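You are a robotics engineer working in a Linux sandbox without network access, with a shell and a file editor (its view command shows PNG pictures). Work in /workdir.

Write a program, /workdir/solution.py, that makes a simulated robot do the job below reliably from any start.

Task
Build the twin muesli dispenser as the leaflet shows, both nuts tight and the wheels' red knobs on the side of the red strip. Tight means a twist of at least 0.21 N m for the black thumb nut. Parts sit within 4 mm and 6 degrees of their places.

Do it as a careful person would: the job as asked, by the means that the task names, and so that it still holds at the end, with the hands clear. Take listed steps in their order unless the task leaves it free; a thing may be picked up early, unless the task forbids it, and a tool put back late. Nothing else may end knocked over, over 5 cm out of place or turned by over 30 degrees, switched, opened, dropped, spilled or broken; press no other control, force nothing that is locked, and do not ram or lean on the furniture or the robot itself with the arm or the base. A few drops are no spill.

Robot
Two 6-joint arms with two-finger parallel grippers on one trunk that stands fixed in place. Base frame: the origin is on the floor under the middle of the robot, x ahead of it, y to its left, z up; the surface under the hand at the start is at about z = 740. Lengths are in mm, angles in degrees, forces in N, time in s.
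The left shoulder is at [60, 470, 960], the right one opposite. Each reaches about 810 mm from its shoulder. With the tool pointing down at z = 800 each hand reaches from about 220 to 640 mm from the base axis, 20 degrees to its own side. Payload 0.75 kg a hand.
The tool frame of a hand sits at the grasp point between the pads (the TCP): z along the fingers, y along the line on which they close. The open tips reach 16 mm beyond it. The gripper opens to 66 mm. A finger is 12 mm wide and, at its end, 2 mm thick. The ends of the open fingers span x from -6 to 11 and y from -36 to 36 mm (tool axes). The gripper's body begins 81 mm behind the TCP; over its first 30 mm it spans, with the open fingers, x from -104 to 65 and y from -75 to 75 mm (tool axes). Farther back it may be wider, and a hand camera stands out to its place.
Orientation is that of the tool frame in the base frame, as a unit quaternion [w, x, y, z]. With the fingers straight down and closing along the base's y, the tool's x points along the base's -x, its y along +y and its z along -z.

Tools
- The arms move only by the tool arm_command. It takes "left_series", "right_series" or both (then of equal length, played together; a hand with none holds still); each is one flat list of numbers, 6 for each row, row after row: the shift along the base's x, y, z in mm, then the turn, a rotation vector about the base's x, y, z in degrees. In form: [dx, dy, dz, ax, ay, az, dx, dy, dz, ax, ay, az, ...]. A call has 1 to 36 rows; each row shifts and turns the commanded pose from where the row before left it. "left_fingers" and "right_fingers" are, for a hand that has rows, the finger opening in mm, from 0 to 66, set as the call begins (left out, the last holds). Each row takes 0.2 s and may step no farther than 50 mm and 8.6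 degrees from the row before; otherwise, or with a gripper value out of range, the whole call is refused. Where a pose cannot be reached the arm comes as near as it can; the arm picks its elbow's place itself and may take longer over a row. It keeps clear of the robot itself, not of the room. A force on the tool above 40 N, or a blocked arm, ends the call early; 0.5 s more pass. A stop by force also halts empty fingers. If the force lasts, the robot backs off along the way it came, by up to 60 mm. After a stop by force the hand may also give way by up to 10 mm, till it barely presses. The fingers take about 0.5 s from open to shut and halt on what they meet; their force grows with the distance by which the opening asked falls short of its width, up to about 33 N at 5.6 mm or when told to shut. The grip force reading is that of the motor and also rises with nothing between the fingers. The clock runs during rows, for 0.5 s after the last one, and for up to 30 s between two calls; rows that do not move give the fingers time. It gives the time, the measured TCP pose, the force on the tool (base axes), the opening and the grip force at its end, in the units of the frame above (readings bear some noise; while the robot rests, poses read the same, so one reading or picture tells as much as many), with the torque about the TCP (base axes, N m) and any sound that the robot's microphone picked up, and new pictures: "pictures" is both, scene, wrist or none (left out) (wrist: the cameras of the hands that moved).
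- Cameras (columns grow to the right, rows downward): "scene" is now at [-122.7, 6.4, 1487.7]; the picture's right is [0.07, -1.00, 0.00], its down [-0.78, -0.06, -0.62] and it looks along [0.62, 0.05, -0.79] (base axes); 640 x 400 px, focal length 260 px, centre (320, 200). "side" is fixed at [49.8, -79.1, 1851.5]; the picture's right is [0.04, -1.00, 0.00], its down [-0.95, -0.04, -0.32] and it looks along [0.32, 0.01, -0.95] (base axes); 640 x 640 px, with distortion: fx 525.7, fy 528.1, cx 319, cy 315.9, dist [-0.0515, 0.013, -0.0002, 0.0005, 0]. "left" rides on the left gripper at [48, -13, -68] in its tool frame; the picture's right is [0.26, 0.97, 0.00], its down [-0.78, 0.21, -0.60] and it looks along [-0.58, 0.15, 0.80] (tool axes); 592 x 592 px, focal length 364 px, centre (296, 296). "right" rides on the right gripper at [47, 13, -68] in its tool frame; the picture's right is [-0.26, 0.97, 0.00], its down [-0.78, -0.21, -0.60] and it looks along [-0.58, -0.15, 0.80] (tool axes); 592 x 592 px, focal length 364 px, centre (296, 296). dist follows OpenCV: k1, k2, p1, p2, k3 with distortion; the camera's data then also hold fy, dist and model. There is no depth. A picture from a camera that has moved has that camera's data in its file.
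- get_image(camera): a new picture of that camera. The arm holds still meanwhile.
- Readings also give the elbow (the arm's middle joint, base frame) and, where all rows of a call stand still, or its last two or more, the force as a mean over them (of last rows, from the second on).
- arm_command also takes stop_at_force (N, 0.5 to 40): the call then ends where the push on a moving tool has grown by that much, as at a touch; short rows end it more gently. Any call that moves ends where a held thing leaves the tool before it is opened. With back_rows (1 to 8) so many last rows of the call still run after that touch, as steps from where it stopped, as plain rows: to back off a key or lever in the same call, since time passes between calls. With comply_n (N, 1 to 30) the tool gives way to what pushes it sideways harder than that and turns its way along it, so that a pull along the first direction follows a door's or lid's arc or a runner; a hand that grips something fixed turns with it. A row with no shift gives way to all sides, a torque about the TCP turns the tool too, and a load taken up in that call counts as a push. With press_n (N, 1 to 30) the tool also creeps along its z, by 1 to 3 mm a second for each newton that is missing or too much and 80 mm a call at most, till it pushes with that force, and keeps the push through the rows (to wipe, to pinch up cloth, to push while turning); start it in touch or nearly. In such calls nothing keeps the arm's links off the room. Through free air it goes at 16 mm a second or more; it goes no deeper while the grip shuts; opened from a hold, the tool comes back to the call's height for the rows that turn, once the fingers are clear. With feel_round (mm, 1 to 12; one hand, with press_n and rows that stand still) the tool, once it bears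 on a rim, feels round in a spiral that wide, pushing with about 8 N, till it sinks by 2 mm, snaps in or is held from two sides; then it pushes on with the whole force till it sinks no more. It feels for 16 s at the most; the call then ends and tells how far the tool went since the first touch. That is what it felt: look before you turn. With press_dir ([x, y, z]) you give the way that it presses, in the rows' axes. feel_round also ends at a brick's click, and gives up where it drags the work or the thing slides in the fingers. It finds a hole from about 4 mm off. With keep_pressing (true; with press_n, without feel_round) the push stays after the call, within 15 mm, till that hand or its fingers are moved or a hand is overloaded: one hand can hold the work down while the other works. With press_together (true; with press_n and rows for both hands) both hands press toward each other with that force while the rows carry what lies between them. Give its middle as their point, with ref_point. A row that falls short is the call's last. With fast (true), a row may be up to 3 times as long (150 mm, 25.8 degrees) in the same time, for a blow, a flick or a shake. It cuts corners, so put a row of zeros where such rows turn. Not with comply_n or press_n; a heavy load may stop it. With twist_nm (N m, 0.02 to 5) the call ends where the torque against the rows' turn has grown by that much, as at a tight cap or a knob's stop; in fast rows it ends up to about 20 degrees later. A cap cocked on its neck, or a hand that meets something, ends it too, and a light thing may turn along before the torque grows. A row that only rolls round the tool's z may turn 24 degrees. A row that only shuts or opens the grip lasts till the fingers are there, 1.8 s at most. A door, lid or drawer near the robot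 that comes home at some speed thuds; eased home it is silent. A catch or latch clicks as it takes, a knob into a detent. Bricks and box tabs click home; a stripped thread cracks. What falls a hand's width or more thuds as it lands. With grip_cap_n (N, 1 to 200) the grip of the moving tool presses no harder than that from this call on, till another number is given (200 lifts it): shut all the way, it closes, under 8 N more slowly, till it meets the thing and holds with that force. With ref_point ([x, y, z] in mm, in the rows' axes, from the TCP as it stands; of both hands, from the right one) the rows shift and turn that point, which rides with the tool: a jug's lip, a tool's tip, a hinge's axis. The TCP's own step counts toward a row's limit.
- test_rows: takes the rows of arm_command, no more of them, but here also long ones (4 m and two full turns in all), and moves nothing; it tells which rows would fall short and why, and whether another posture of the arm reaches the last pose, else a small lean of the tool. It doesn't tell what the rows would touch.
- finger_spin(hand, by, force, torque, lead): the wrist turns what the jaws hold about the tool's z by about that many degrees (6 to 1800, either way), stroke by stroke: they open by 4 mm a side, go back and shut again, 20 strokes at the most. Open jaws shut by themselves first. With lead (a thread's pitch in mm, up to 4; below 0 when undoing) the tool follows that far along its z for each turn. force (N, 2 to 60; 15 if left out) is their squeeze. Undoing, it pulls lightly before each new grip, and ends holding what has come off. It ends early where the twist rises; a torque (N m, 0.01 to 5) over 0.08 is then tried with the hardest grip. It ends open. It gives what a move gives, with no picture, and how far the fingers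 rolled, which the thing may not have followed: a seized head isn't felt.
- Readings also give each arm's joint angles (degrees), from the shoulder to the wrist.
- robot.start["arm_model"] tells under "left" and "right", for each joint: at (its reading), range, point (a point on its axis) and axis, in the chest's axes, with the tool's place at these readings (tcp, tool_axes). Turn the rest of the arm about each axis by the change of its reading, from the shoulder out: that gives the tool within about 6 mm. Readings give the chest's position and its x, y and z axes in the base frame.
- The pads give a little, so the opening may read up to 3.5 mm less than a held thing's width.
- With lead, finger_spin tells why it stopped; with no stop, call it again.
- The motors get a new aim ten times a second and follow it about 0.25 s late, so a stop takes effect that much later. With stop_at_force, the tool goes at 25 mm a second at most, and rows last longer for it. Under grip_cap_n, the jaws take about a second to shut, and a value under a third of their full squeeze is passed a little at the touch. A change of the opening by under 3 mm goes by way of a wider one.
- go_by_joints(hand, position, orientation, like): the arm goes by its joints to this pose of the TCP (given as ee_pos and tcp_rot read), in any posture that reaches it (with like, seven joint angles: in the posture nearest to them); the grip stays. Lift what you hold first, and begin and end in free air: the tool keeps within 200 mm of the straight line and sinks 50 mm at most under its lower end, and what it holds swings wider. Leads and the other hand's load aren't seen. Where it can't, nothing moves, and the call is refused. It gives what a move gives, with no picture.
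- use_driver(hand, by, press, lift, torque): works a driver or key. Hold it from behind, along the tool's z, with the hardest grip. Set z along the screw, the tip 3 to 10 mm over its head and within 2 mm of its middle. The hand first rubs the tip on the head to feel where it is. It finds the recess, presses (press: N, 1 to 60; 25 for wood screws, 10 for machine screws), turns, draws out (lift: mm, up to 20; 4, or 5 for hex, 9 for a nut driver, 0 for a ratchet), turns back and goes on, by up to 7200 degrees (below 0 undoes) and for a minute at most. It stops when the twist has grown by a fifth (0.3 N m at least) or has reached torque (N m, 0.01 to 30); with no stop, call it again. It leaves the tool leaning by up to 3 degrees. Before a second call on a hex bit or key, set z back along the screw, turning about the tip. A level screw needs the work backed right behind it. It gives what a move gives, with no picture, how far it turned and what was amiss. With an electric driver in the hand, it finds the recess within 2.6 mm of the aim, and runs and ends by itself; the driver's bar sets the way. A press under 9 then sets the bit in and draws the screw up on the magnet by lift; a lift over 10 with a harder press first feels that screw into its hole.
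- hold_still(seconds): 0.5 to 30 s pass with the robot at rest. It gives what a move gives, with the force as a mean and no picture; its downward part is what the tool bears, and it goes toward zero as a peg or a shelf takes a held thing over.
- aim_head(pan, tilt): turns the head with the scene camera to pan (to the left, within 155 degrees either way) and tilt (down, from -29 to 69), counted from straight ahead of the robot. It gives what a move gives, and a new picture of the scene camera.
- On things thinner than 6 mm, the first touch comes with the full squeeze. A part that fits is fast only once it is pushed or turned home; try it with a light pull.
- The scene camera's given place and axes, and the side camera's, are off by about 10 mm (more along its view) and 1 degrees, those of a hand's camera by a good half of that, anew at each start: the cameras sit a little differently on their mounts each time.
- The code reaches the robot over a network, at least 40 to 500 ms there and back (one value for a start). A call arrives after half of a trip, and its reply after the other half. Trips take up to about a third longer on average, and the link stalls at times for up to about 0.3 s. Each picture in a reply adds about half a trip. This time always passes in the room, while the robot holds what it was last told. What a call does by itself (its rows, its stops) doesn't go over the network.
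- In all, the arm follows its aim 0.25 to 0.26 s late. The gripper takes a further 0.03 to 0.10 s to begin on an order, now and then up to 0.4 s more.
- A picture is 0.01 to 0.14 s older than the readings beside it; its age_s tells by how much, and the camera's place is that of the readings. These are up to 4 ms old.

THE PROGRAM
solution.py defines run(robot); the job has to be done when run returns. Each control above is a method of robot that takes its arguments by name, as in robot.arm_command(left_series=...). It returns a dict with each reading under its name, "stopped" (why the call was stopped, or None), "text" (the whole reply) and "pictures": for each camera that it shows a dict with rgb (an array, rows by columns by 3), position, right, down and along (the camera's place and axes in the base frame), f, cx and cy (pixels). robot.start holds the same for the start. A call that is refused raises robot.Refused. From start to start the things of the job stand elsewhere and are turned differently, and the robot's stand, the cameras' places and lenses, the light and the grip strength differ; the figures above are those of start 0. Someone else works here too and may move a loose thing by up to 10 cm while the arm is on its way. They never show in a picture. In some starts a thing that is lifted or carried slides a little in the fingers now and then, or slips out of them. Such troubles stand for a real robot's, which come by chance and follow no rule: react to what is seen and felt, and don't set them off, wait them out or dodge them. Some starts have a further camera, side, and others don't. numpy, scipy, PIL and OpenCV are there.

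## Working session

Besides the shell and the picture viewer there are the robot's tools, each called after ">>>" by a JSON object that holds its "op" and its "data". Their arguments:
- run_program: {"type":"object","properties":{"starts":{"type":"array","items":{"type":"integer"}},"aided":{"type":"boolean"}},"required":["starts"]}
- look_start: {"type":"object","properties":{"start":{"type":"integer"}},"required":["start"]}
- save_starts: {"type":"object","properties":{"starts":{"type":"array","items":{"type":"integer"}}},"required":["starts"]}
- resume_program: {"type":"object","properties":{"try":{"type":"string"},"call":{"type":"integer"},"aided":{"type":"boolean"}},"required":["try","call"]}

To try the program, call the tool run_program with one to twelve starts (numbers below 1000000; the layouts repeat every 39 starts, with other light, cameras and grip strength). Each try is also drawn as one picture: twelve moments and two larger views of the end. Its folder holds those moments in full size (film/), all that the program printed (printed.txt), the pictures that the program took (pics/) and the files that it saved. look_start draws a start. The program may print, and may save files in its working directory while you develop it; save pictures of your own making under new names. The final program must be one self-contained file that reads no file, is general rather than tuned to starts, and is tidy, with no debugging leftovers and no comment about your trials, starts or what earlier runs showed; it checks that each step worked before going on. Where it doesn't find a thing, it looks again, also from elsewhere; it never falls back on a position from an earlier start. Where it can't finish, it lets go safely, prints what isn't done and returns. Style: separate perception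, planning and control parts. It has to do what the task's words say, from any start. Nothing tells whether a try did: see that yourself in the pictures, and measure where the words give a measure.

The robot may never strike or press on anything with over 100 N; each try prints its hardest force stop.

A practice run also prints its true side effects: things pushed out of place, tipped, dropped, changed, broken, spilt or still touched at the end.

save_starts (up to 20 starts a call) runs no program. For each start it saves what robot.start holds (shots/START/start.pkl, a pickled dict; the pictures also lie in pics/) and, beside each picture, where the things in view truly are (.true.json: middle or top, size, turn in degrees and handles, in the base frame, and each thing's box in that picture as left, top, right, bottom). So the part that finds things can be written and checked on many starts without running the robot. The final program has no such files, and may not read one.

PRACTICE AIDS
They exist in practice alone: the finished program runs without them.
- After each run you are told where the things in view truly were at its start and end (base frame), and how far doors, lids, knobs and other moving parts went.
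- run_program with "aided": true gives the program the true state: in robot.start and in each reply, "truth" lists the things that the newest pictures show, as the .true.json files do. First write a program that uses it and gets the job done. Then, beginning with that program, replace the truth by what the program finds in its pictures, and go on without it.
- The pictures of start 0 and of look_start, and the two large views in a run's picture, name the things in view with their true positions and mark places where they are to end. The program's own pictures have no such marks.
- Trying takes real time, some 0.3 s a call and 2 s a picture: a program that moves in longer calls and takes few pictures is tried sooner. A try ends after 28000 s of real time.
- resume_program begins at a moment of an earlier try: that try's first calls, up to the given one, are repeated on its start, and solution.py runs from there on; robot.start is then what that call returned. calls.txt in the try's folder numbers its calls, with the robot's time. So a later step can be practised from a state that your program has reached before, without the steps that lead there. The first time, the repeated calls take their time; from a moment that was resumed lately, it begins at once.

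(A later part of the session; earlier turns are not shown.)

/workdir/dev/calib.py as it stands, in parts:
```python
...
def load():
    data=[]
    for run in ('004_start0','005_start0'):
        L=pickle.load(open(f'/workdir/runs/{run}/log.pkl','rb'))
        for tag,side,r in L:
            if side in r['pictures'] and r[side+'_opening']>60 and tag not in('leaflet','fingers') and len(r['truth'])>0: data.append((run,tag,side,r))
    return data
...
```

```bash
cd /workdir; cat > tmp/p.py <<'E'
import pickle,sys,numpy as np
np.set_printoptions(linewidth=200,suppress=True,precision=1,floatmode='fixed')
L=pickle.load(open(sys.argv[1]+'/log.pkl','rb'))
q0=None;last=None
for tag,side,r in L:
    q=np.delete(r[side+'_joint angles'],2)
    if tag in('park',) or (tag=='far' and last!='far'): q0=r['qc']
    last=tag
    print(tag,r['time'],'c',(r['qc']-q0)[:3],'q',q-q0,'e',q-r['qc'])
E
python3 tmp/p.py $(ls -d runs/*|tail -1) | sed 's/  */ /g'; grep hold $(ls -d runs/*|tail -1)/printed.txt
```

```text
park 1.8 c [0.0 0.0 0.0] q [ 0.1 -0.2 -0.2 -0.1 0.1 0.2] e [ 0.1 -0.2 -0.2 -0.1 0.1 0.2]
rest 4.0 c [0.0 0.0 0.0] q [ 0.1 -0.2 -0.2 -0.1 0.1 0.2] e [ 0.1 -0.2 -0.2 -0.1 0.1 0.2]
rest 6.2 c [0.0 0.0 0.0] q [ 0.1 -0.2 -0.1 -0.1 0.1 0.2] e [ 0.1 -0.2 -0.1 -0.1 0.1 0.2]
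rest 8.3 c [0.0 0.0 0.0] q [ 0.1 -0.2 -0.1 -0.1 0.0 0.2] e [ 0.1 -0.2 -0.1 -0.1 0.0 0.2]
all 9.5 c [0.3 0.3 0.3] q [ 0.1 -0.1 0.5 0.3 -0.1 0.2] e [-0.2 -0.4 0.2 -0.0 -0.4 -0.1]
all 10.7 c [0.6 0.6 0.6] q [0.5 0.1 0.6 0.3 0.1 0.7] e [-0.1 -0.5 0.0 -0.3 -0.5 0.1]
all 11.8 c [0.9 0.9 0.9] q [0.7 0.4 0.9 0.6 0.6 0.8] e [-0.2 -0.5 0.0 -0.3 -0.3 -0.1]
all 13.0 c [1.2 1.2 1.2] q [1.0 0.5 1.2 0.7 0.7 1.1] e [-0.2 -0.7 0.0 -0.5 -0.5 -0.1]
all 14.2 c [1.5 1.5 1.5] q [1.4 0.9 1.4 1.0 1.2 1.4] e [-0.1 -0.6 -0.1 -0.5 -0.3 -0.1]
all 15.4 c [1.8 1.8 1.8] q [1.7 1.2 1.7 1.6 1.7 1.6] e [-0.1 -0.6 -0.1 -0.2 -0.1 -0.2]
all 16.6 c [2.1 2.1 2.1] q [2.0 1.4 2.0 1.7 1.9 2.2] e [-0.1 -0.7 -0.1 -0.4 -0.2 0.1]
all 17.8 c [2.4 2.4 2.4] q [2.3 1.8 2.3 2.1 2.2 2.4] e [-0.1 -0.6 -0.1 -0.3 -0.2 0.0]
all 19.0 c [2.7 2.7 2.7] q [2.5 2.1 2.6 2.4 2.6 2.5] e [-0.2 -0.6 -0.1 -0.3 -0.1 -0.2]
all 20.1 c [3.0 3.0 3.0] q [2.7 2.3 3.0 2.6 2.8 3.1] e [-0.3 -0.7 0.0 -0.4 -0.2 0.1]
all 21.3 c [3.0 3.0 3.0] q [2.7 2.3 3.0 2.6 2.8 3.1] e [-0.3 -0.7 0.0 -0.4 -0.2 0.1]
all 22.4 c [3.0 3.0 3.0] q [2.7 2.3 3.0 2.6 2.8 3.1] e [-0.3 -0.7 0.0 -0.4 -0.2 0.1]
all 23.6 c [2.5 2.5 2.5] q [2.7 2.3 3.0 2.5 2.9 2.8] e [ 0.2 -0.2 0.5 -0.0 0.4 0.3]
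all 24.8 c [2.0 2.0 2.0] q [2.2 2.3 2.7 2.1 2.4 2.4] e [0.2 0.3 0.7 0.1 0.4 0.4]
all 26.1 c [1.5 1.5 1.5] q [1.8 2.1 2.1 1.6 1.8 1.6] e [0.3 0.6 0.6 0.1 0.3 0.1]
all 27.2 c [1.0 1.0 1.0] q [1.2 1.6 1.6 1.1 1.4 1.2] e [0.2 0.6 0.6 0.1 0.4 0.2]
all 28.4 c [0.5 0.5 0.5] q [0.6 1.1 1.2 0.7 0.9 0.7] e [0.1 0.6 0.7 0.2 0.4 0.2]
all 29.6 c [0.0 0.0 0.0] q [ 0.2 0.4 1.0 0.2 0.2 -0.1] e [ 0.2 0.4 1.0 0.2 0.2 -0.1]
all 30.7 c [-0.3 -0.3 -0.3] q [ 0.1 0.3 0.4 -0.4 0.0 -0.2] e [ 0.4 0.6 0.7 -0.1 0.3 0.1]
all 31.9 c [-0.6 -0.6 -0.6] q [-0.4 0.2 0.0 -0.5 -0.4 -0.5] e [0.2 0.8 0.6 0.1 0.2 0.1]
all 33.1 c [-0.9 -0.9 -0.9] q [-0.9 -0.2 -0.2 -0.9 -0.7 -0.9] e [0.0 0.7 0.7 0.0 0.2 0.0]
all 34.2 c [-1.2 -1.2 -1.2] q [-1.0 -0.6 -0.4 -1.2 -1.0 -1.0] e [ 0.2 0.6 0.8 -0.0 0.2 0.2]
all 35.4 c [-1.2 -1.2 -1.2] q [-1.1 -0.6 -0.4 -1.2 -1.0 -1.1] e [ 0.1 0.6 0.8 -0.0 0.2 0.1]
all 36.6 c [-1.2 -1.2 -1.2] q [-1.1 -0.7 -0.5 -1.2 -1.1 -1.1] e [ 0.1 0.5 0.7 -0.0 0.1 0.1]
all 37.7 c [0.0 0.0 0.0] q [ 0.0 -0.7 -0.1 -0.2 -0.1 0.1] e [ 0.0 -0.7 -0.1 -0.2 -0.1 0.1]
all 38.9 c [2.0 2.0 2.0] q [2.0 1.2 1.8 1.7 1.7 2.0] e [ 0.0 -0.8 -0.2 -0.3 -0.3 0.0]
all 40.0 c [2.0 2.0 2.0] q [2.0 1.2 2.0 1.8 1.7 2.1] e [ 0.0 -0.8 0.0 -0.2 -0.3 0.1]
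all 41.2 c [2.0 2.0 2.0] q [2.0 1.2 2.0 1.8 1.7 2.1] e [ 0.0 -0.8 0.0 -0.2 -0.3 0.1]
all 42.6 c [5.0 5.0 5.0] q [5.1 3.7 5.3 4.7 4.6 5.1] e [ 0.1 -1.3 0.3 -0.3 -0.4 0.1]
all 43.8 c [5.0 5.0 5.0] q [5.1 4.0 5.3 4.9 5.0 5.1] e [ 0.1 -1.0 0.3 -0.1 0.0 0.1]
all 44.9 c [5.0 5.0 5.0] q [5.1 4.1 5.3 4.9 5.0 5.1] e [ 0.1 -0.9 0.3 -0.1 0.0 0.1]
all 46.5 c [0.0 0.0 0.0] q [0.2 0.6 0.7 0.0 0.3 0.3] e [ 0.2 0.6 0.7 -0.0 0.3 0.3]
all 47.7 c [0.0 0.0 0.0] q [0.2 0.5 0.6 0.0 0.2 0.2] e [ 0.2 0.5 0.6 -0.0 0.2 0.2]
all 48.9 c [0.0 0.0 0.0] q [0.2 0.5 0.5 0.0 0.2 0.2] e [ 0.2 0.5 0.5 -0.0 0.2 0.2]
s2 50.3 c [-0.0 0.3 -0.3] q [0.2 0.5 0.5 0.0 0.2 0.2] e [ 0.2 0.2 0.8 -0.0 -0.1 0.2]
s2 51.6 c [ 0.0 0.6 -0.6] q [ 0.2 0.5 0.1 -0.1 0.4 0.3] e [ 0.2 -0.1 0.7 -0.1 -0.2 0.3]
s2 53.0 c [ 0.0 0.9 -0.9] q [ 0.2 0.5 0.0 -0.1 0.5 0.1] e [ 0.2 -0.4 0.9 -0.1 -0.4 0.1]
s2 54.4 c [ 0.0 1.2 -1.2] q [ 0.2 0.5 -0.1 -0.1 0.5 0.1] e [ 0.2 -0.7 1.1 -0.1 -0.7 0.1]
s2 55.7 c [-0.0 1.5 -1.5] q [ 0.2 0.7 -0.7 -0.1 1.3 0.1] e [ 0.2 -0.8 0.8 -0.1 -0.2 0.1]
s2 57.1 c [-0.0 1.8 -1.8] q [ 0.2 0.9 -0.8 0.1 1.4 -0.1] e [ 0.2 -0.9 1.0 0.1 -0.4 -0.1]
s2 58.4 c [ 0.0 2.1 -2.1] q [ 0.1 1.1 -1.0 0.0 1.8 -0.1] e [ 0.1 -1.0 1.1 0.0 -0.3 -0.1]
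s2 59.8 c [-0.0 2.4 -2.4] q [ 0.1 1.4 -1.2 0.0 1.8 -0.1] e [ 0.1 -1.0 1.2 -0.0 -0.6 -0.1]
s2 61.2 c [-0.0 2.7 -2.7] q [ 0.1 1.9 -1.7 -0.1 2.2 -0.1] e [ 0.1 -0.8 1.0 -0.1 -0.5 -0.1]
s2 62.5 c [-0.0 3.0 -3.0] q [ 0.1 2.2 -2.0 -0.1 2.7 -0.1] e [ 0.1 -0.8 1.0 -0.1 -0.3 -0.1]
s2 63.9 c [-0.0 3.0 -3.0] q [ 0.1 2.3 -2.1 -0.1 2.7 -0.1] e [ 0.1 -0.7 0.9 -0.1 -0.3 -0.1]
s2 65.2 c [-0.0 3.0 -3.0] q [ 0.1 2.3 -2.1 -0.1 2.7 -0.1] e [ 0.1 -0.7 0.9 -0.1 -0.3 -0.1]
s2 66.6 c [-0.0 2.5 -2.5] q [ 0.1 2.3 -2.2 -0.1 2.8 0.1] e [ 0.1 -0.2 0.3 -0.1 0.3 0.1]
s2 68.0 c [ 0.0 2.0 -2.0] q [ 0.1 2.3 -2.1 -0.1 2.3 0.1] e [ 0.1 0.3 -0.1 -0.1 0.3 0.1]
s2 69.3 c [-0.0 1.5 -1.5] q [ 0.1 2.3 -1.9 -0.1 2.1 0.1] e [ 0.1 0.8 -0.4 -0.1 0.6 0.1]
s2 70.7 c [ 0.0 1.0 -1.0] q [ 0.1 1.7 -1.4 -0.1 1.6 0.0] e [ 0.1 0.7 -0.4 -0.1 0.6 0.0]
s2 72.0 c [-0.0 0.5 -0.5] q [ 0.1 1.2 -0.9 0.0 1.1 0.0] e [ 0.1 0.7 -0.4 0.0 0.6 0.0]
s2 73.4 c [0.0 0.0 0.0] q [ 0.1 0.5 -0.2 0.0 0.2 -0.1] e [ 0.1 0.5 -0.2 -0.0 0.2 -0.1]
s2 74.8 c [ 0.0 -0.3 0.3] q [ 0.1 0.4 -0.1 0.0 0.2 -0.1] e [ 0.1 0.7 -0.4 -0.0 0.5 -0.1]
s2 76.2 c [ 0.0 -0.6 0.6] q [ 0.1 0.1 0.3 -0.2 -0.3 0.0] e [ 0.1 0.7 -0.3 -0.2 0.3 0.0]
s2 77.5 c [-0.0 -0.9 0.9] q [ 0.1 -0.5 0.9 -0.1 -0.9 -0.1] e [ 0.1 0.4 0.0 -0.1 0.0 -0.1]
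s2 78.9 c [ 0.0 -1.2 1.2] q [ 0.1 -0.6 1.1 -0.1 -0.9 -0.1] e [ 0.1 0.6 -0.1 -0.1 0.3 -0.1]
s2 80.2 c [ 0.0 -1.2 1.2] q [ 0.1 -0.7 1.1 -0.1 -0.9 -0.1] e [ 0.1 0.5 -0.1 -0.1 0.3 -0.1]
s2 81.7 c [ 0.0 -1.2 1.2] q [ 0.1 -0.7 1.2 -0.1 -0.9 -0.1] e [ 0.1 0.5 0.0 -0.1 0.3 -0.1]
s2 83.0 c [0.0 0.0 0.0] q [ 0.1 -0.7 0.8 -0.1 -0.1 -0.1] e [ 0.1 -0.7 0.8 -0.1 -0.1 -0.1]
s2 84.4 c [ 0.0 2.0 -2.0] q [ 0.1 1.4 -1.3 -0.1 1.9 0.0] e [ 0.1 -0.6 0.7 -0.1 -0.1 0.0]
s2 85.8 c [ 0.0 2.0 -2.0] q [ 0.1 1.5 -1.4 -0.1 1.9 0.0] e [ 0.1 -0.5 0.6 -0.1 -0.1 0.0]
s2 87.2 c [ 0.0 2.0 -2.0] q [ 0.1 1.5 -1.4 -0.1 1.9 0.0] e [ 0.1 -0.5 0.6 -0.1 -0.1 0.0]
s2 88.6 c [ 0.0 5.0 -5.0] q [ 0.1 4.2 -4.0 -0.1 4.6 0.0] e [ 0.1 -0.8 1.0 -0.1 -0.4 0.0]
s2 89.9 c [ 0.0 5.0 -5.0] q [ 0.1 4.2 -4.0 -0.1 4.6 0.0] e [ 0.1 -0.8 1.0 -0.1 -0.4 0.0]
s2 91.3 c [ 0.0 5.0 -5.0] q [ 0.1 4.2 -4.1 -0.1 4.6 0.0] e [ 0.1 -0.8 0.9 -0.1 -0.4 0.0]
s2 92.6 c [0.0 0.0 0.0] q [ 0.1 0.7 -0.3 -0.1 0.6 -0.1] e [ 0.1 0.7 -0.3 -0.1 0.6 -0.1]
s2 94.0 c [0.0 0.0 0.0] q [ 0.1 0.7 -0.3 -0.1 0.6 -0.1] e [ 0.1 0.7 -0.3 -0.1 0.6 -0.1]
s2 95.3 c [0.0 0.0 0.0] q [ 0.1 0.6 -0.3 -0.1 0.6 -0.1] e [ 0.1 0.6 -0.3 -0.1 0.6 -0.1]
far 115.7 c [0.0 0.0 0.0] q [-0.3 -0.7 1.6 -0.1 -0.6 -0.5] e [-0.3 -0.7 1.6 -0.1 -0.6 -0.5]
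far 117.0 c [ 0.3 -0.3 0.3] q [ 0.3 -0.7 2.0 -0.1 -0.6 0.2] e [ 0.0 -0.4 1.7 -0.4 -0.9 -0.1]
far 118.2 c [ 0.6 -0.6 0.6] q [ 0.4 -0.7 2.4 0.3 -0.6 0.3] e [-0.2 -0.1 1.8 -0.3 -1.2 -0.3]
far 119.5 c [ 0.9 -0.9 0.9] q [ 0.7 -0.7 2.6 0.6 -0.4 0.6] e [-0.2 0.2 1.7 -0.3 -1.3 -0.3]
far 120.7 c [ 1.2 -1.2 1.2] q [ 1.0 -0.7 2.6 1.0 0.2 0.9] e [-0.2 0.5 1.4 -0.2 -1.0 -0.3]
far 121.9 c [ 1.5 -1.5 1.5] q [ 1.3 -0.8 2.6 1.4 0.9 1.2] e [-0.2 0.7 1.1 -0.1 -0.6 -0.3]
far 123.2 c [ 1.8 -1.8 1.8] q [ 1.8 -0.8 2.8 1.4 1.0 1.6] e [ 0.0 1.0 1.0 -0.4 -0.8 -0.2]
far 124.4 c [ 2.1 -2.1 2.1] q [ 1.9 -0.8 3.0 2.0 1.2 1.8] e [-0.2 1.3 0.9 -0.1 -0.9 -0.3]
far 125.5 c [ 2.4 -2.4 2.4] q [ 2.2 -1.1 3.0 2.1 1.7 2.1] e [-0.2 1.3 0.6 -0.3 -0.7 -0.3]
far 126.7 c [ 2.7 -2.7 2.7] q [ 2.7 -1.4 3.5 2.2 1.9 2.5] e [ 0.0 1.3 0.8 -0.5 -0.8 -0.2]
far 127.9 c [ 3.0 -3.0 3.0] q [ 2.9 -1.8 3.8 2.7 2.1 2.8] e [-0.1 1.2 0.8 -0.3 -0.9 -0.2]
far 129.0 c [ 3.0 -3.0 3.0] q [ 2.9 -1.9 3.8 2.7 2.1 2.8] e [-0.1 1.1 0.8 -0.3 -0.9 -0.2]
far 130.2 c [ 3.0 -3.0 3.0] q [ 2.9 -1.9 3.9 2.7 2.1 2.8] e [-0.1 1.1 0.9 -0.3 -0.9 -0.2]
far 131.4 c [ 2.5 -2.5 2.5] q [ 2.6 -1.9 3.8 2.6 1.9 2.5] e [ 0.1 0.6 1.3 0.1 -0.6 0.0]
far 132.6 c [ 2.0 -2.0 2.0] q [ 2.2 -1.9 3.3 2.0 1.8 2.1] e [ 0.2 0.1 1.3 -0.0 -0.2 0.1]
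far 133.8 c [ 1.5 -1.5 1.5] q [ 1.7 -1.9 2.6 1.4 1.2 1.6] e [ 0.2 -0.4 1.1 -0.1 -0.3 0.1]
far 135.2 c [ 1.0 -1.0 1.0] q [ 1.0 -1.3 2.0 1.3 0.9 1.0] e [ 0.0 -0.3 1.0 0.3 -0.1 0.0]
far 136.4 c [ 0.5 -0.5 0.5] q [ 0.7 -1.0 2.0 0.5 0.2 0.7] e [ 0.2 -0.5 1.5 -0.0 -0.3 0.2]
far 137.5 c [ 0.0 -0.0 0.0] q [ 0.1 -0.8 1.8 0.2 -0.5 0.1] e [ 0.1 -0.8 1.8 0.2 -0.5 0.1]
far 138.8 c [-0.3 0.3 -0.3] q [ 0.0 -0.6 1.7 -0.5 -1.2 0.0] e [ 0.3 -0.9 2.0 -0.2 -0.9 0.3]
far 140.0 c [-0.6 0.6 -0.6] q [-0.4 -0.2 1.4 -0.5 -1.6 -0.5] e [ 0.2 -0.8 2.0 0.1 -1.0 0.1]
far 141.3 c [-0.9 0.9 -0.9] q [-0.5 0.1 1.1 -1.0 -1.6 -0.6] e [ 0.4 -0.8 2.0 -0.1 -0.7 0.3]
far 142.4 c [-1.2 1.2 -1.2] q [-1.1 0.4 0.8 -1.0 -1.8 -1.2] e [ 0.1 -0.8 2.0 0.2 -0.6 0.0]
far 143.6 c [-1.2 1.2 -1.2] q [-1.1 0.4 0.8 -1.0 -1.8 -1.2] e [ 0.1 -0.8 2.0 0.2 -0.6 0.0]
far 144.8 c [-1.2 1.2 -1.2] q [-1.1 0.5 0.7 -1.0 -1.8 -1.2] e [ 0.1 -0.7 1.9 0.2 -0.6 0.0]
z 147.8 c [ 3.2 -16.0 19.5] q [ 3.1 -14.7 19.7 -0.3 -4.0 3.2] e [-0.0 1.3 0.2 -0.3 -0.5 0.1]
z 148.9 c [ 3.2 -16.0 19.5] q [ 3.1 -14.8 19.8 -0.3 -4.0 3.2] e [-0.0 1.2 0.3 -0.3 -0.5 0.1]
z 151.1 c [ 3.2 -16.0 19.5] q [ 3.2 -14.8 19.8 -0.3 -4.0 3.2] e [ 0.1 1.2 0.3 -0.3 -0.5 0.1]
z 153.0 c [ 3.2 -14.2 26.0] q [ 3.2 -14.7 26.2 -0.3 -11.8 3.4] e [ 0.1 -0.5 0.2 -0.3 0.0 0.3]
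z 154.2 c [ 3.2 -14.2 26.0] q [ 3.2 -14.6 26.3 -0.3 -11.9 3.4] e [ 0.1 -0.4 0.3 -0.3 -0.1 0.3]
z 156.4 c [ 3.2 -14.2 26.0] q [ 3.2 -14.6 26.3 -0.3 -11.9 3.4] e [ 0.1 -0.4 0.3 -0.3 -0.1 0.3]
z 158.4 c [ 3.2 -16.0 19.5] q [ 3.2 -14.9 20.8 -0.3 -4.1 3.4] e [ 0.1 1.1 1.3 -0.3 -0.6 0.3]
z 159.5 c [ 3.2 -16.0 19.5] q [ 3.2 -14.9 20.7 -0.3 -4.0 3.4] e [ 0.1 1.1 1.2 -0.3 -0.5 0.3]
z 161.7 c [ 3.2 -16.0 19.5] q [ 3.2 -15.0 20.6 -0.3 -3.9 3.4] e [ 0.1 1.0 1.1 -0.3 -0.4 0.3]
z 163.8 c [ 3.2 -14.2 26.0] q [ 3.2 -14.5 26.1 -0.3 -11.9 3.4] e [ 0.1 -0.3 0.1 -0.3 -0.1 0.3]
z 164.9 c [ 3.2 -14.2 26.0] q [ 3.2 -14.5 26.4 -0.3 -12.0 3.4] e [ 0.1 -0.3 0.4 -0.3 -0.2 0.3]
z 167.1 c [ 3.2 -14.2 26.0] q [ 3.2 -14.5 26.5 -0.3 -12.0 3.4] e [ 0.1 -0.3 0.5 -0.3 -0.2 0.3]
hold [ 0.13  0.55 -0.08 -0.1   0.54 -0.07]
hold [ 0.13  0.45 -0.08 -0.1   0.54 -0.07]
hold [ 0.13  0.35  0.02 -0.1   0.54  0.03]
```

```bash
cd /workdir && ls -la . src dev ex tmp runs && cat src/00_head.py src/10_geometry.py src/20_shape.py
```

```text
.:
total 48
drwxr-xr-x 10 agent agent 4096 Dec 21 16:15 .
drwxr-xr-x 22 root  root  4096 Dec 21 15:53 ..
drwxr-xr-x  2 agent agent 4096 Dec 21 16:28 dev
drwxr-xr-x  2 agent agent 4096 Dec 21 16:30 ex
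drwxr-xr-x  2 agent agent 4096 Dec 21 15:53 pics
drwxr-xr-x  6 agent agent 4096 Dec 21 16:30 runs
drwxr-xr-x 31 agent agent 4096 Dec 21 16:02 shots
-rw-r--r--  1 agent agent 4156 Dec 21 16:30 solution.py
drwxr-xr-x  2 agent agent 4096 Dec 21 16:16 src
drwxr-xr-x  3 agent agent 4096 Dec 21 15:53 start0
drwxr-xr-x  2 agent agent 4096 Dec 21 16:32 tmp

dev:
total 60
drwxr-xr-x  2 agent agent  4096 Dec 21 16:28 .
drwxr-xr-x 10 agent agent  4096 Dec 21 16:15 ..
-rw-r--r--  1 agent agent   177 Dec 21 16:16 build.py
-rw-r--r--  1 agent agent  3414 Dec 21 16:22 bundle.py
-rw-r--r--  1 agent agent  3769 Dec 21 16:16 calib.py
-rw-r--r--  1 agent agent  2217 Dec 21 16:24 errm.py
-rw-r--r--  1 agent agent  1379 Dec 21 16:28 fing.py
-rw-r--r--  1 agent agent  2810 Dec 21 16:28 fing2.py
-rw-r--r--  1 agent agent 17627 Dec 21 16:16 lib.py
-rw-r--r--  1 agent agent  4638 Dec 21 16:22 parts_param.py

ex:
total 20
drwxr-xr-x  2 agent agent 4096 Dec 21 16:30 .
drwxr-xr-x 10 agent agent 4096 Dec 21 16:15 ..
-rw-r--r--  1 agent agent 3199 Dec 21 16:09 base.py
-rw-r--r--  1 agent agent 2775 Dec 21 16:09 e2.py
-rw-r--r--  1 agent agent  957 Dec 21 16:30 e3.py

runs:
total 24
drwxr-xr-x  6 agent agent 4096 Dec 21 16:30 .
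drwxr-xr-x 10 agent agent 4096 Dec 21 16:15 ..
drwxr-xr-x  3 agent agent 4096 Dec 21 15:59 002_start1
drwxr-xr-x  4 agent agent 4096 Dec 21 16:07 004_start0
drwxr-xr-x  4 agent agent 4096 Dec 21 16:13 005_start0
drwxr-xr-x  4 agent agent 4096 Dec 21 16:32 006_start0

src:
total 36
drwxr-xr-x  2 agent agent 4096 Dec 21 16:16 .
drwxr-xr-x 10 agent agent 4096 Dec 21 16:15 ..
-rw-r--r--  1 agent agent  223 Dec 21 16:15 00_head.py
-rw-r--r--  1 agent agent 2061 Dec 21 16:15 10_geometry.py
-rw-r--r--  1 agent agent 5888 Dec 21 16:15 20_shape.py
-rw-r--r--  1 agent agent 9457 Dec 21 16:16 30_edges.py

tmp:
total 30176
drwxr-xr-x  2 agent agent    4096 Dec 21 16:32 .
drwxr-xr-x 10 agent agent    4096 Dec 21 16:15 ..
-rw-r--r--  1 agent agent   41021 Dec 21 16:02 D.pkl
-rw-r--r--  1 agent agent  147380 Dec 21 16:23 P.pkl
-rw-r--r--  1 agent agent 2002791 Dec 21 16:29 a.png
-rw-r--r--  1 agent agent  397420 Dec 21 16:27 b.png
-rw-r--r--  1 agent agent 1715160 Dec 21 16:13 c.png
-rw-r--r--  1 agent agent  835882 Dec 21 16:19 cal0.pkl
-rw-r--r--  1 agent agent  355271 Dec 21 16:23 f0.png
-rw-r--r--  1 agent agent  338417 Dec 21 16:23 f1.png
-rw-r--r--  1 agent agent  298348 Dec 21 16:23 f10.png
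-rw-r--r--  1 agent agent  305918 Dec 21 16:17 f11.png
-rw-r--r--  1 agent agent  326630 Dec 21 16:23 f12.png
-rw-r--r--  1 agent agent  372239 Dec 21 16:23 f13.png
-rw-r--r--  1 agent agent  364174 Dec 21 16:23 f14.png
-rw-r--r--  1 agent agent  353945 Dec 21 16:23 f15.png
-rw-r--r--  1 agent agent  352493 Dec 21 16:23 f16.png
-rw-r--r--  1 agent agent  379379 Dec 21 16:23 f17.png
-rw-r--r--  1 agent agent  335313 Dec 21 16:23 f18.png
-rw-r--r--  1 agent agent  335741 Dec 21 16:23 f19.png
-rw-r--r--  1 agent agent  381037 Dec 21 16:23 f2.png
-rw-r--r--  1 agent agent  378413 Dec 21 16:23 f20.png
-rw-r--r--  1 agent agent  336891 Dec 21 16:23 f21.png
-rw-r--r--  1 agent agent  327525 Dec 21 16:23 f22.png
-rw-r--r--  1 agent agent  353035 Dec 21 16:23 f23.png
-rw-r--r--  1 agent agent  323295 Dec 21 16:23 f24.png
-rw-r--r--  1 agent agent  349138 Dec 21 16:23 f25.png
-rw-r--r--  1 agent agent  275518 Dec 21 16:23 f26.png
-rw-r--r--  1 agent agent  251874 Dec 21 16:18 f27.png
-rw-r--r--  1 agent agent  311550 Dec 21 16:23 f28.png
-rw-r--r--  1 agent agent  366511 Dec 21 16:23 f29.png
-rw-r--r--  1 agent agent  310006 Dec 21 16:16 f3.png
-rw-r--r--  1 agent agent  267238 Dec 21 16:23 f30.png
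-rw-r--r--  1 agent agent  298615 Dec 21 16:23 f31.png
-rw-r--r--  1 agent agent  380153 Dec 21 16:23 f32.png
-rw-r--r--  1 agent agent  379466 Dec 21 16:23 f33.png
-rw-r--r--  1 agent agent  387895 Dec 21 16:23 f34.png
-rw-r--r--  1 agent agent  385145 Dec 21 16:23 f35.png
-rw-r--r--  1 agent agent  344997 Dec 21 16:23 f36.png
-rw-r--r--  1 agent agent  346007 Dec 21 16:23 f37.png
-rw-r--r--  1 agent agent  320385 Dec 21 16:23 f38.png
-rw-r--r--  1 agent agent  376330 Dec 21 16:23 f39.png
-rw-r--r--  1 agent agent  330120 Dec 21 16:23 f4.png
-rw-r--r--  1 agent agent  287002 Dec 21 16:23 f40.png
-rw-r--r--  1 agent agent  291635 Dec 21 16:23 f41.png
-rw-r--r--  1 agent agent  337876 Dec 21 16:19 f42.png
-rw-r--r--  1 agent agent  332435 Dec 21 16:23 f43.png
-rw-r--r--  1 agent agent  348560 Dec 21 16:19 f44.png
-rw-r--r--  1 agent agent  352314 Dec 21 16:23 f45.png
-rw-r--r--  1 agent agent  394986 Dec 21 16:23 f46.png
-rw-r--r--  1 agent agent  374094 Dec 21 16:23 f47.png
-rw-r--r--  1 agent agent  358081 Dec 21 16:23 f5.png
-rw-r--r--  1 agent agent  296613 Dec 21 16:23 f6.png
-rw-r--r--  1 agent agent  304130 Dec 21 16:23 f7.png
-rw-r--r--  1 agent agent  350860 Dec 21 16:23 f8.png
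-rw-r--r--  1 agent agent  345463 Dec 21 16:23 f9.png
-rw-r--r--  1 agent agent    1318 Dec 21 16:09 fk.py
-rw-r--r--  1 agent agent  301637 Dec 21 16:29 g0.png
-rw-r--r--  1 agent agent  305046 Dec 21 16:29 g1.png
-rw-r--r--  1 agent agent  308084 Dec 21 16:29 g2.png
-rw-r--r--  1 agent agent  309146 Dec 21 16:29 g3.png
-rw-r--r--  1 agent agent  290828 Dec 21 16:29 g4.png
-rw-r--r--  1 agent agent  365665 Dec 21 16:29 g5.png
-rw-r--r--  1 agent agent  332790 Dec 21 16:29 g6.png
-rw-r--r--  1 agent agent  362768 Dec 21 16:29 g7.png
-rw-r--r--  1 agent agent  344660 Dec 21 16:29 g8.png
-rw-r--r--  1 agent agent     528 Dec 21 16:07 mont.py
-rw-r--r--  1 agent agent     389 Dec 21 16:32 p.py
-rw-r--r--  1 agent agent     905 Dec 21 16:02 stats.py
-rw-r--r--  1 agent agent     986 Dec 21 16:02 top.py
-rw-r--r--  1 agent agent 3130204 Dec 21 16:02 top0.png
-rw-r--r--  1 agent agent 3258499 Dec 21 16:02 top1.png
-rw-r--r--  1 agent agent     576 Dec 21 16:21 zoom.py
"""Builds the twin muesli dispenser with a two-armed robot."""

import itertools
import math

import cv2
import numpy as np
from scipy.spatial import ConvexHull
from scipy.spatial.transform import Rotation

TABLE = 740.0


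# ---------------------------------------------------------------------------
# Geometry: a pose is a 4 x 4 matrix, lengths are in mm and angles in degrees
# ---------------------------------------------------------------------------

def turn(vector):
    """The rotation matrix of a rotation vector."""
    return Rotation.from_rotvec(np.array(vector, float), degrees=True).as_matrix()


def turn_vector(matrix):
    return Rotation.from_matrix(matrix).as_rotvec(degrees=True)


def about(axis, angle):
    """The rotation about axis 0, 1 or 2."""
    c, s = math.cos(math.radians(angle)), math.sin(math.radians(angle))
    i, j = (axis + 1) % 3, (axis + 2) % 3
    matrix = np.eye(3)
    matrix[i, i], matrix[i, j], matrix[j, i], matrix[j, j] = c, -s, s, c
    return matrix


def pose(position=(0, 0, 0), rotation=None):
    matrix = np.eye(4)
    matrix[:3, 3] = position
    if rotation is not None:
        matrix[:3, :3] = rotation
    return matrix


def inverse(frame):
    return pose(-frame[:3, :3].T @ frame[:3, 3], frame[:3, :3].T)


def carry(frame, points):
    """Points given in a frame, as seen from outside it."""
    return np.asarray(points, float) @ frame[:3, :3].T + frame[:3, 3]


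def nudged(frame, step):
    """The frame shifted by step[:3] and turned about its own origin by step[3:]."""
    return pose(frame[:3, 3] + step[:3], turn(step[3:]) @ frame[:3, :3])


def step_between(start, end):
    return np.r_[end[:3, 3] - start[:3, 3], turn_vector(end[:3, :3] @ start[:3, :3].T)]


def shifted(frame, shift):
    return pose(frame[:3, 3] + shift, frame[:3, :3])


def unit(vectors):
    vectors = np.asarray(vectors, float)
    return vectors / np.maximum(np.linalg.norm(vectors, axis=-1, keepdims=True), 1e-9)


def heading(vector):
    return math.degrees(math.atan2(vector[1], vector[0]))


def lean(frame):
    """The angle between the frame's z axis and the vertical."""
    return math.degrees(math.acos(np.clip(frame[2, 2], -1, 1)))


def wrapped(angle, period=360.0):
    return (angle + period / 2) % period - period / 2


# ---------------------------------------------------------------------------
# Models of the things: convex solids, and the edges that a camera can see
# ---------------------------------------------------------------------------

MAT, WHITE, BLACK, RED, WOOD, STEEL, CLEAR, UNKNOWN = range(8)


class Shape:
    """A rigid thing. Its origin is the middle of its underside, with z up."""

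    def __init__(self, spacing=2.5):
        self.spacing = spacing
        self.solids, self.materials, self.cones = [], [], []
        self.points, self.tangents = np.zeros((0, 3)), np.zeros((0, 3))

    def solid(self, corners, material):
        self.solids.append(np.array(corners, float))
        self.materials.append(material)

    def block(self, xs, ys, zs, material, frame=np.eye(4)):
        self.solid(carry(frame, list(itertools.product(xs, ys, zs))), material)

    def drum(self, radii, heights, material, bore=None, frame=np.eye(4), outline=True):
        """A cylinder or cone along z, hollow if the radii of a bore are given."""
        count = 16
        angles = np.linspace(0, 2 * np.pi, count + 1)

        def rim(radius, z):
            return carry(frame, np.c_[radius * np.cos(angles), radius * np.sin(angles), np.full(count + 1, z)])

        outer = [rim(r, z) for r, z in zip(radii, heights)]
        if bore is None:
            self.solid(np.vstack(outer), material)
        else:
            inner = [rim(r / math.cos(np.pi / count), z) for r, z in zip(bore, heights)]
            for k in range(count):
                self.solid(np.vstack([ring[k:k + 2] for ring in outer + inner]), material)
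        if outline:
            self.cones.append((frame, radii, heights))

    def path(self, corners, closed=False, frame=np.eye(4)):
        corners = carry(frame, corners)
        if closed:
            corners = np.vstack([corners, corners[:1]])
        for a, b in zip(corners, corners[1:]):
            count = max(1, int(np.linalg.norm(b - a) / self.spacing))
            shares = (np.arange(count)[:, None] + 0.5) / count
            self._add(a + shares * (b - a), np.tile(unit(b - a), (count, 1)))

    def rectangle(self, xs, ys, z):
        self.path([(xs[0], ys[0], z), (xs[1], ys[0], z), (xs[1], ys[1], z), (xs[0], ys[1], z)], closed=True)

    def uprights(self, xs, ys, zs):
        for x, y in itertools.product(xs, ys):
            self.path([(x, y, zs[0]), (x, y, zs[1])])

    def circle(self, radius, z, frame=np.eye(4)):
        count = max(14, int(2 * np.pi * radius / self.spacing))
        a = np.arange(count) * 2 * np.pi / count
        self._add(carry(frame, np.c_[radius * np.cos(a), radius * np.sin(a), np.full(count, z)]),
                  np.c_[-np.sin(a), np.cos(a), np.zeros(count)] @ frame[:3, :3].T)

    def _add(self, points, tangents):
        self.points = np.vstack([self.points, points])
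        self.tangents = np.vstack([self.tangents, tangents])

    def finish(self):
        faces = [np.unique(ConvexHull(s).equations.round(5), axis=0) for s in self.solids]
        self.planes = np.vstack(faces)
        self.first_plane = np.cumsum([0] + [len(f) for f in faces[:-1]])
        self.materials = np.array(self.materials)
        self.corners = np.vstack(self.solids)
        self.hull = self.corners[ConvexHull(self.corners).vertices]
        self.middle = (self.corners.min(0) + self.corners.max(0)) / 2
        self.radius = np.linalg.norm(self.corners - self.middle, axis=1).max()
        return self

    def edges(self, eye):
        """Points and tangents of the fixed edges, and of the round sides' outlines as seen from the eye."""
        points, tangents = [self.points], [self.tangents]
        for frame, (r0, r1), (z0, z1) in self.cones:
            x, y, z = carry(inverse(frame), eye)
            share = (r0 + (r1 - r0) * (z - z0) / (z1 - z0)) / max(math.hypot(x, y), 1e-6)
            if abs(share) > 0.95:
                continue
            count = max(1, int((z1 - z0) / self.spacing))
            for angle in math.atan2(y, x) + math.acos(share) * np.array([-1, 1]):
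                c, s = math.cos(angle), math.sin(angle)
                a, b = carry(frame, [(r0 * c, r0 * s, z0), (r1 * c, r1 * s, z1)])
                points.append(a + (np.arange(count)[:, None] + 0.5) / count * (b - a))
                tangents.append(np.tile(unit(b - a), (count, 1)))
        return np.vstack(points), np.vstack(tangents)

    def cast(self, eye, rays, margin=0.0, see_through=True):
        """Distance and material of the first solid along each unit ray, the solids grown by the margin."""
        depth, material = np.full(len(rays), np.inf), np.full(len(rays), UNKNOWN)
        towards = self.middle - eye
        near = np.nonzero(towards @ towards - (rays @ towards) ** 2 < (self.radius + abs(margin) + 1) ** 2)[0]
        if len(near) == 0:
            return depth, material
        gaps = (margin - self.planes[:, 3] - self.planes[:, :3] @ eye).astype(np.float32)[:, None]
        slopes = (self.planes[:, :3] @ rays[near].T).astype(np.float32)
        slopes[np.abs(slopes) < 1e-7] = 1e-7
        crossing = gaps / slopes
        enter = np.maximum.reduceat(np.where(slopes < 0, crossing, 0), self.first_plane)
        leave = np.minimum.reduceat(np.where(slopes > 0, crossing, np.inf), self.first_plane)
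        enter[enter >= leave] = np.inf
        if see_through:
            enter[self.materials == CLEAR] = np.inf
        first = enter.argmin(0)
        depth[near] = enter[first, np.arange(len(near))]
        material[near] = np.where(np.isfinite(depth[near]), self.materials[first], UNKNOWN)
        return depth, material

    def clearance(self, points):
        """A lower bound of each point's distance from the solids; below zero inside them."""
        heights = self.planes[:, :3] @ points.T + self.planes[:, 3:]
        return np.maximum.reduceat(heights, self.first_plane).min(0)
```

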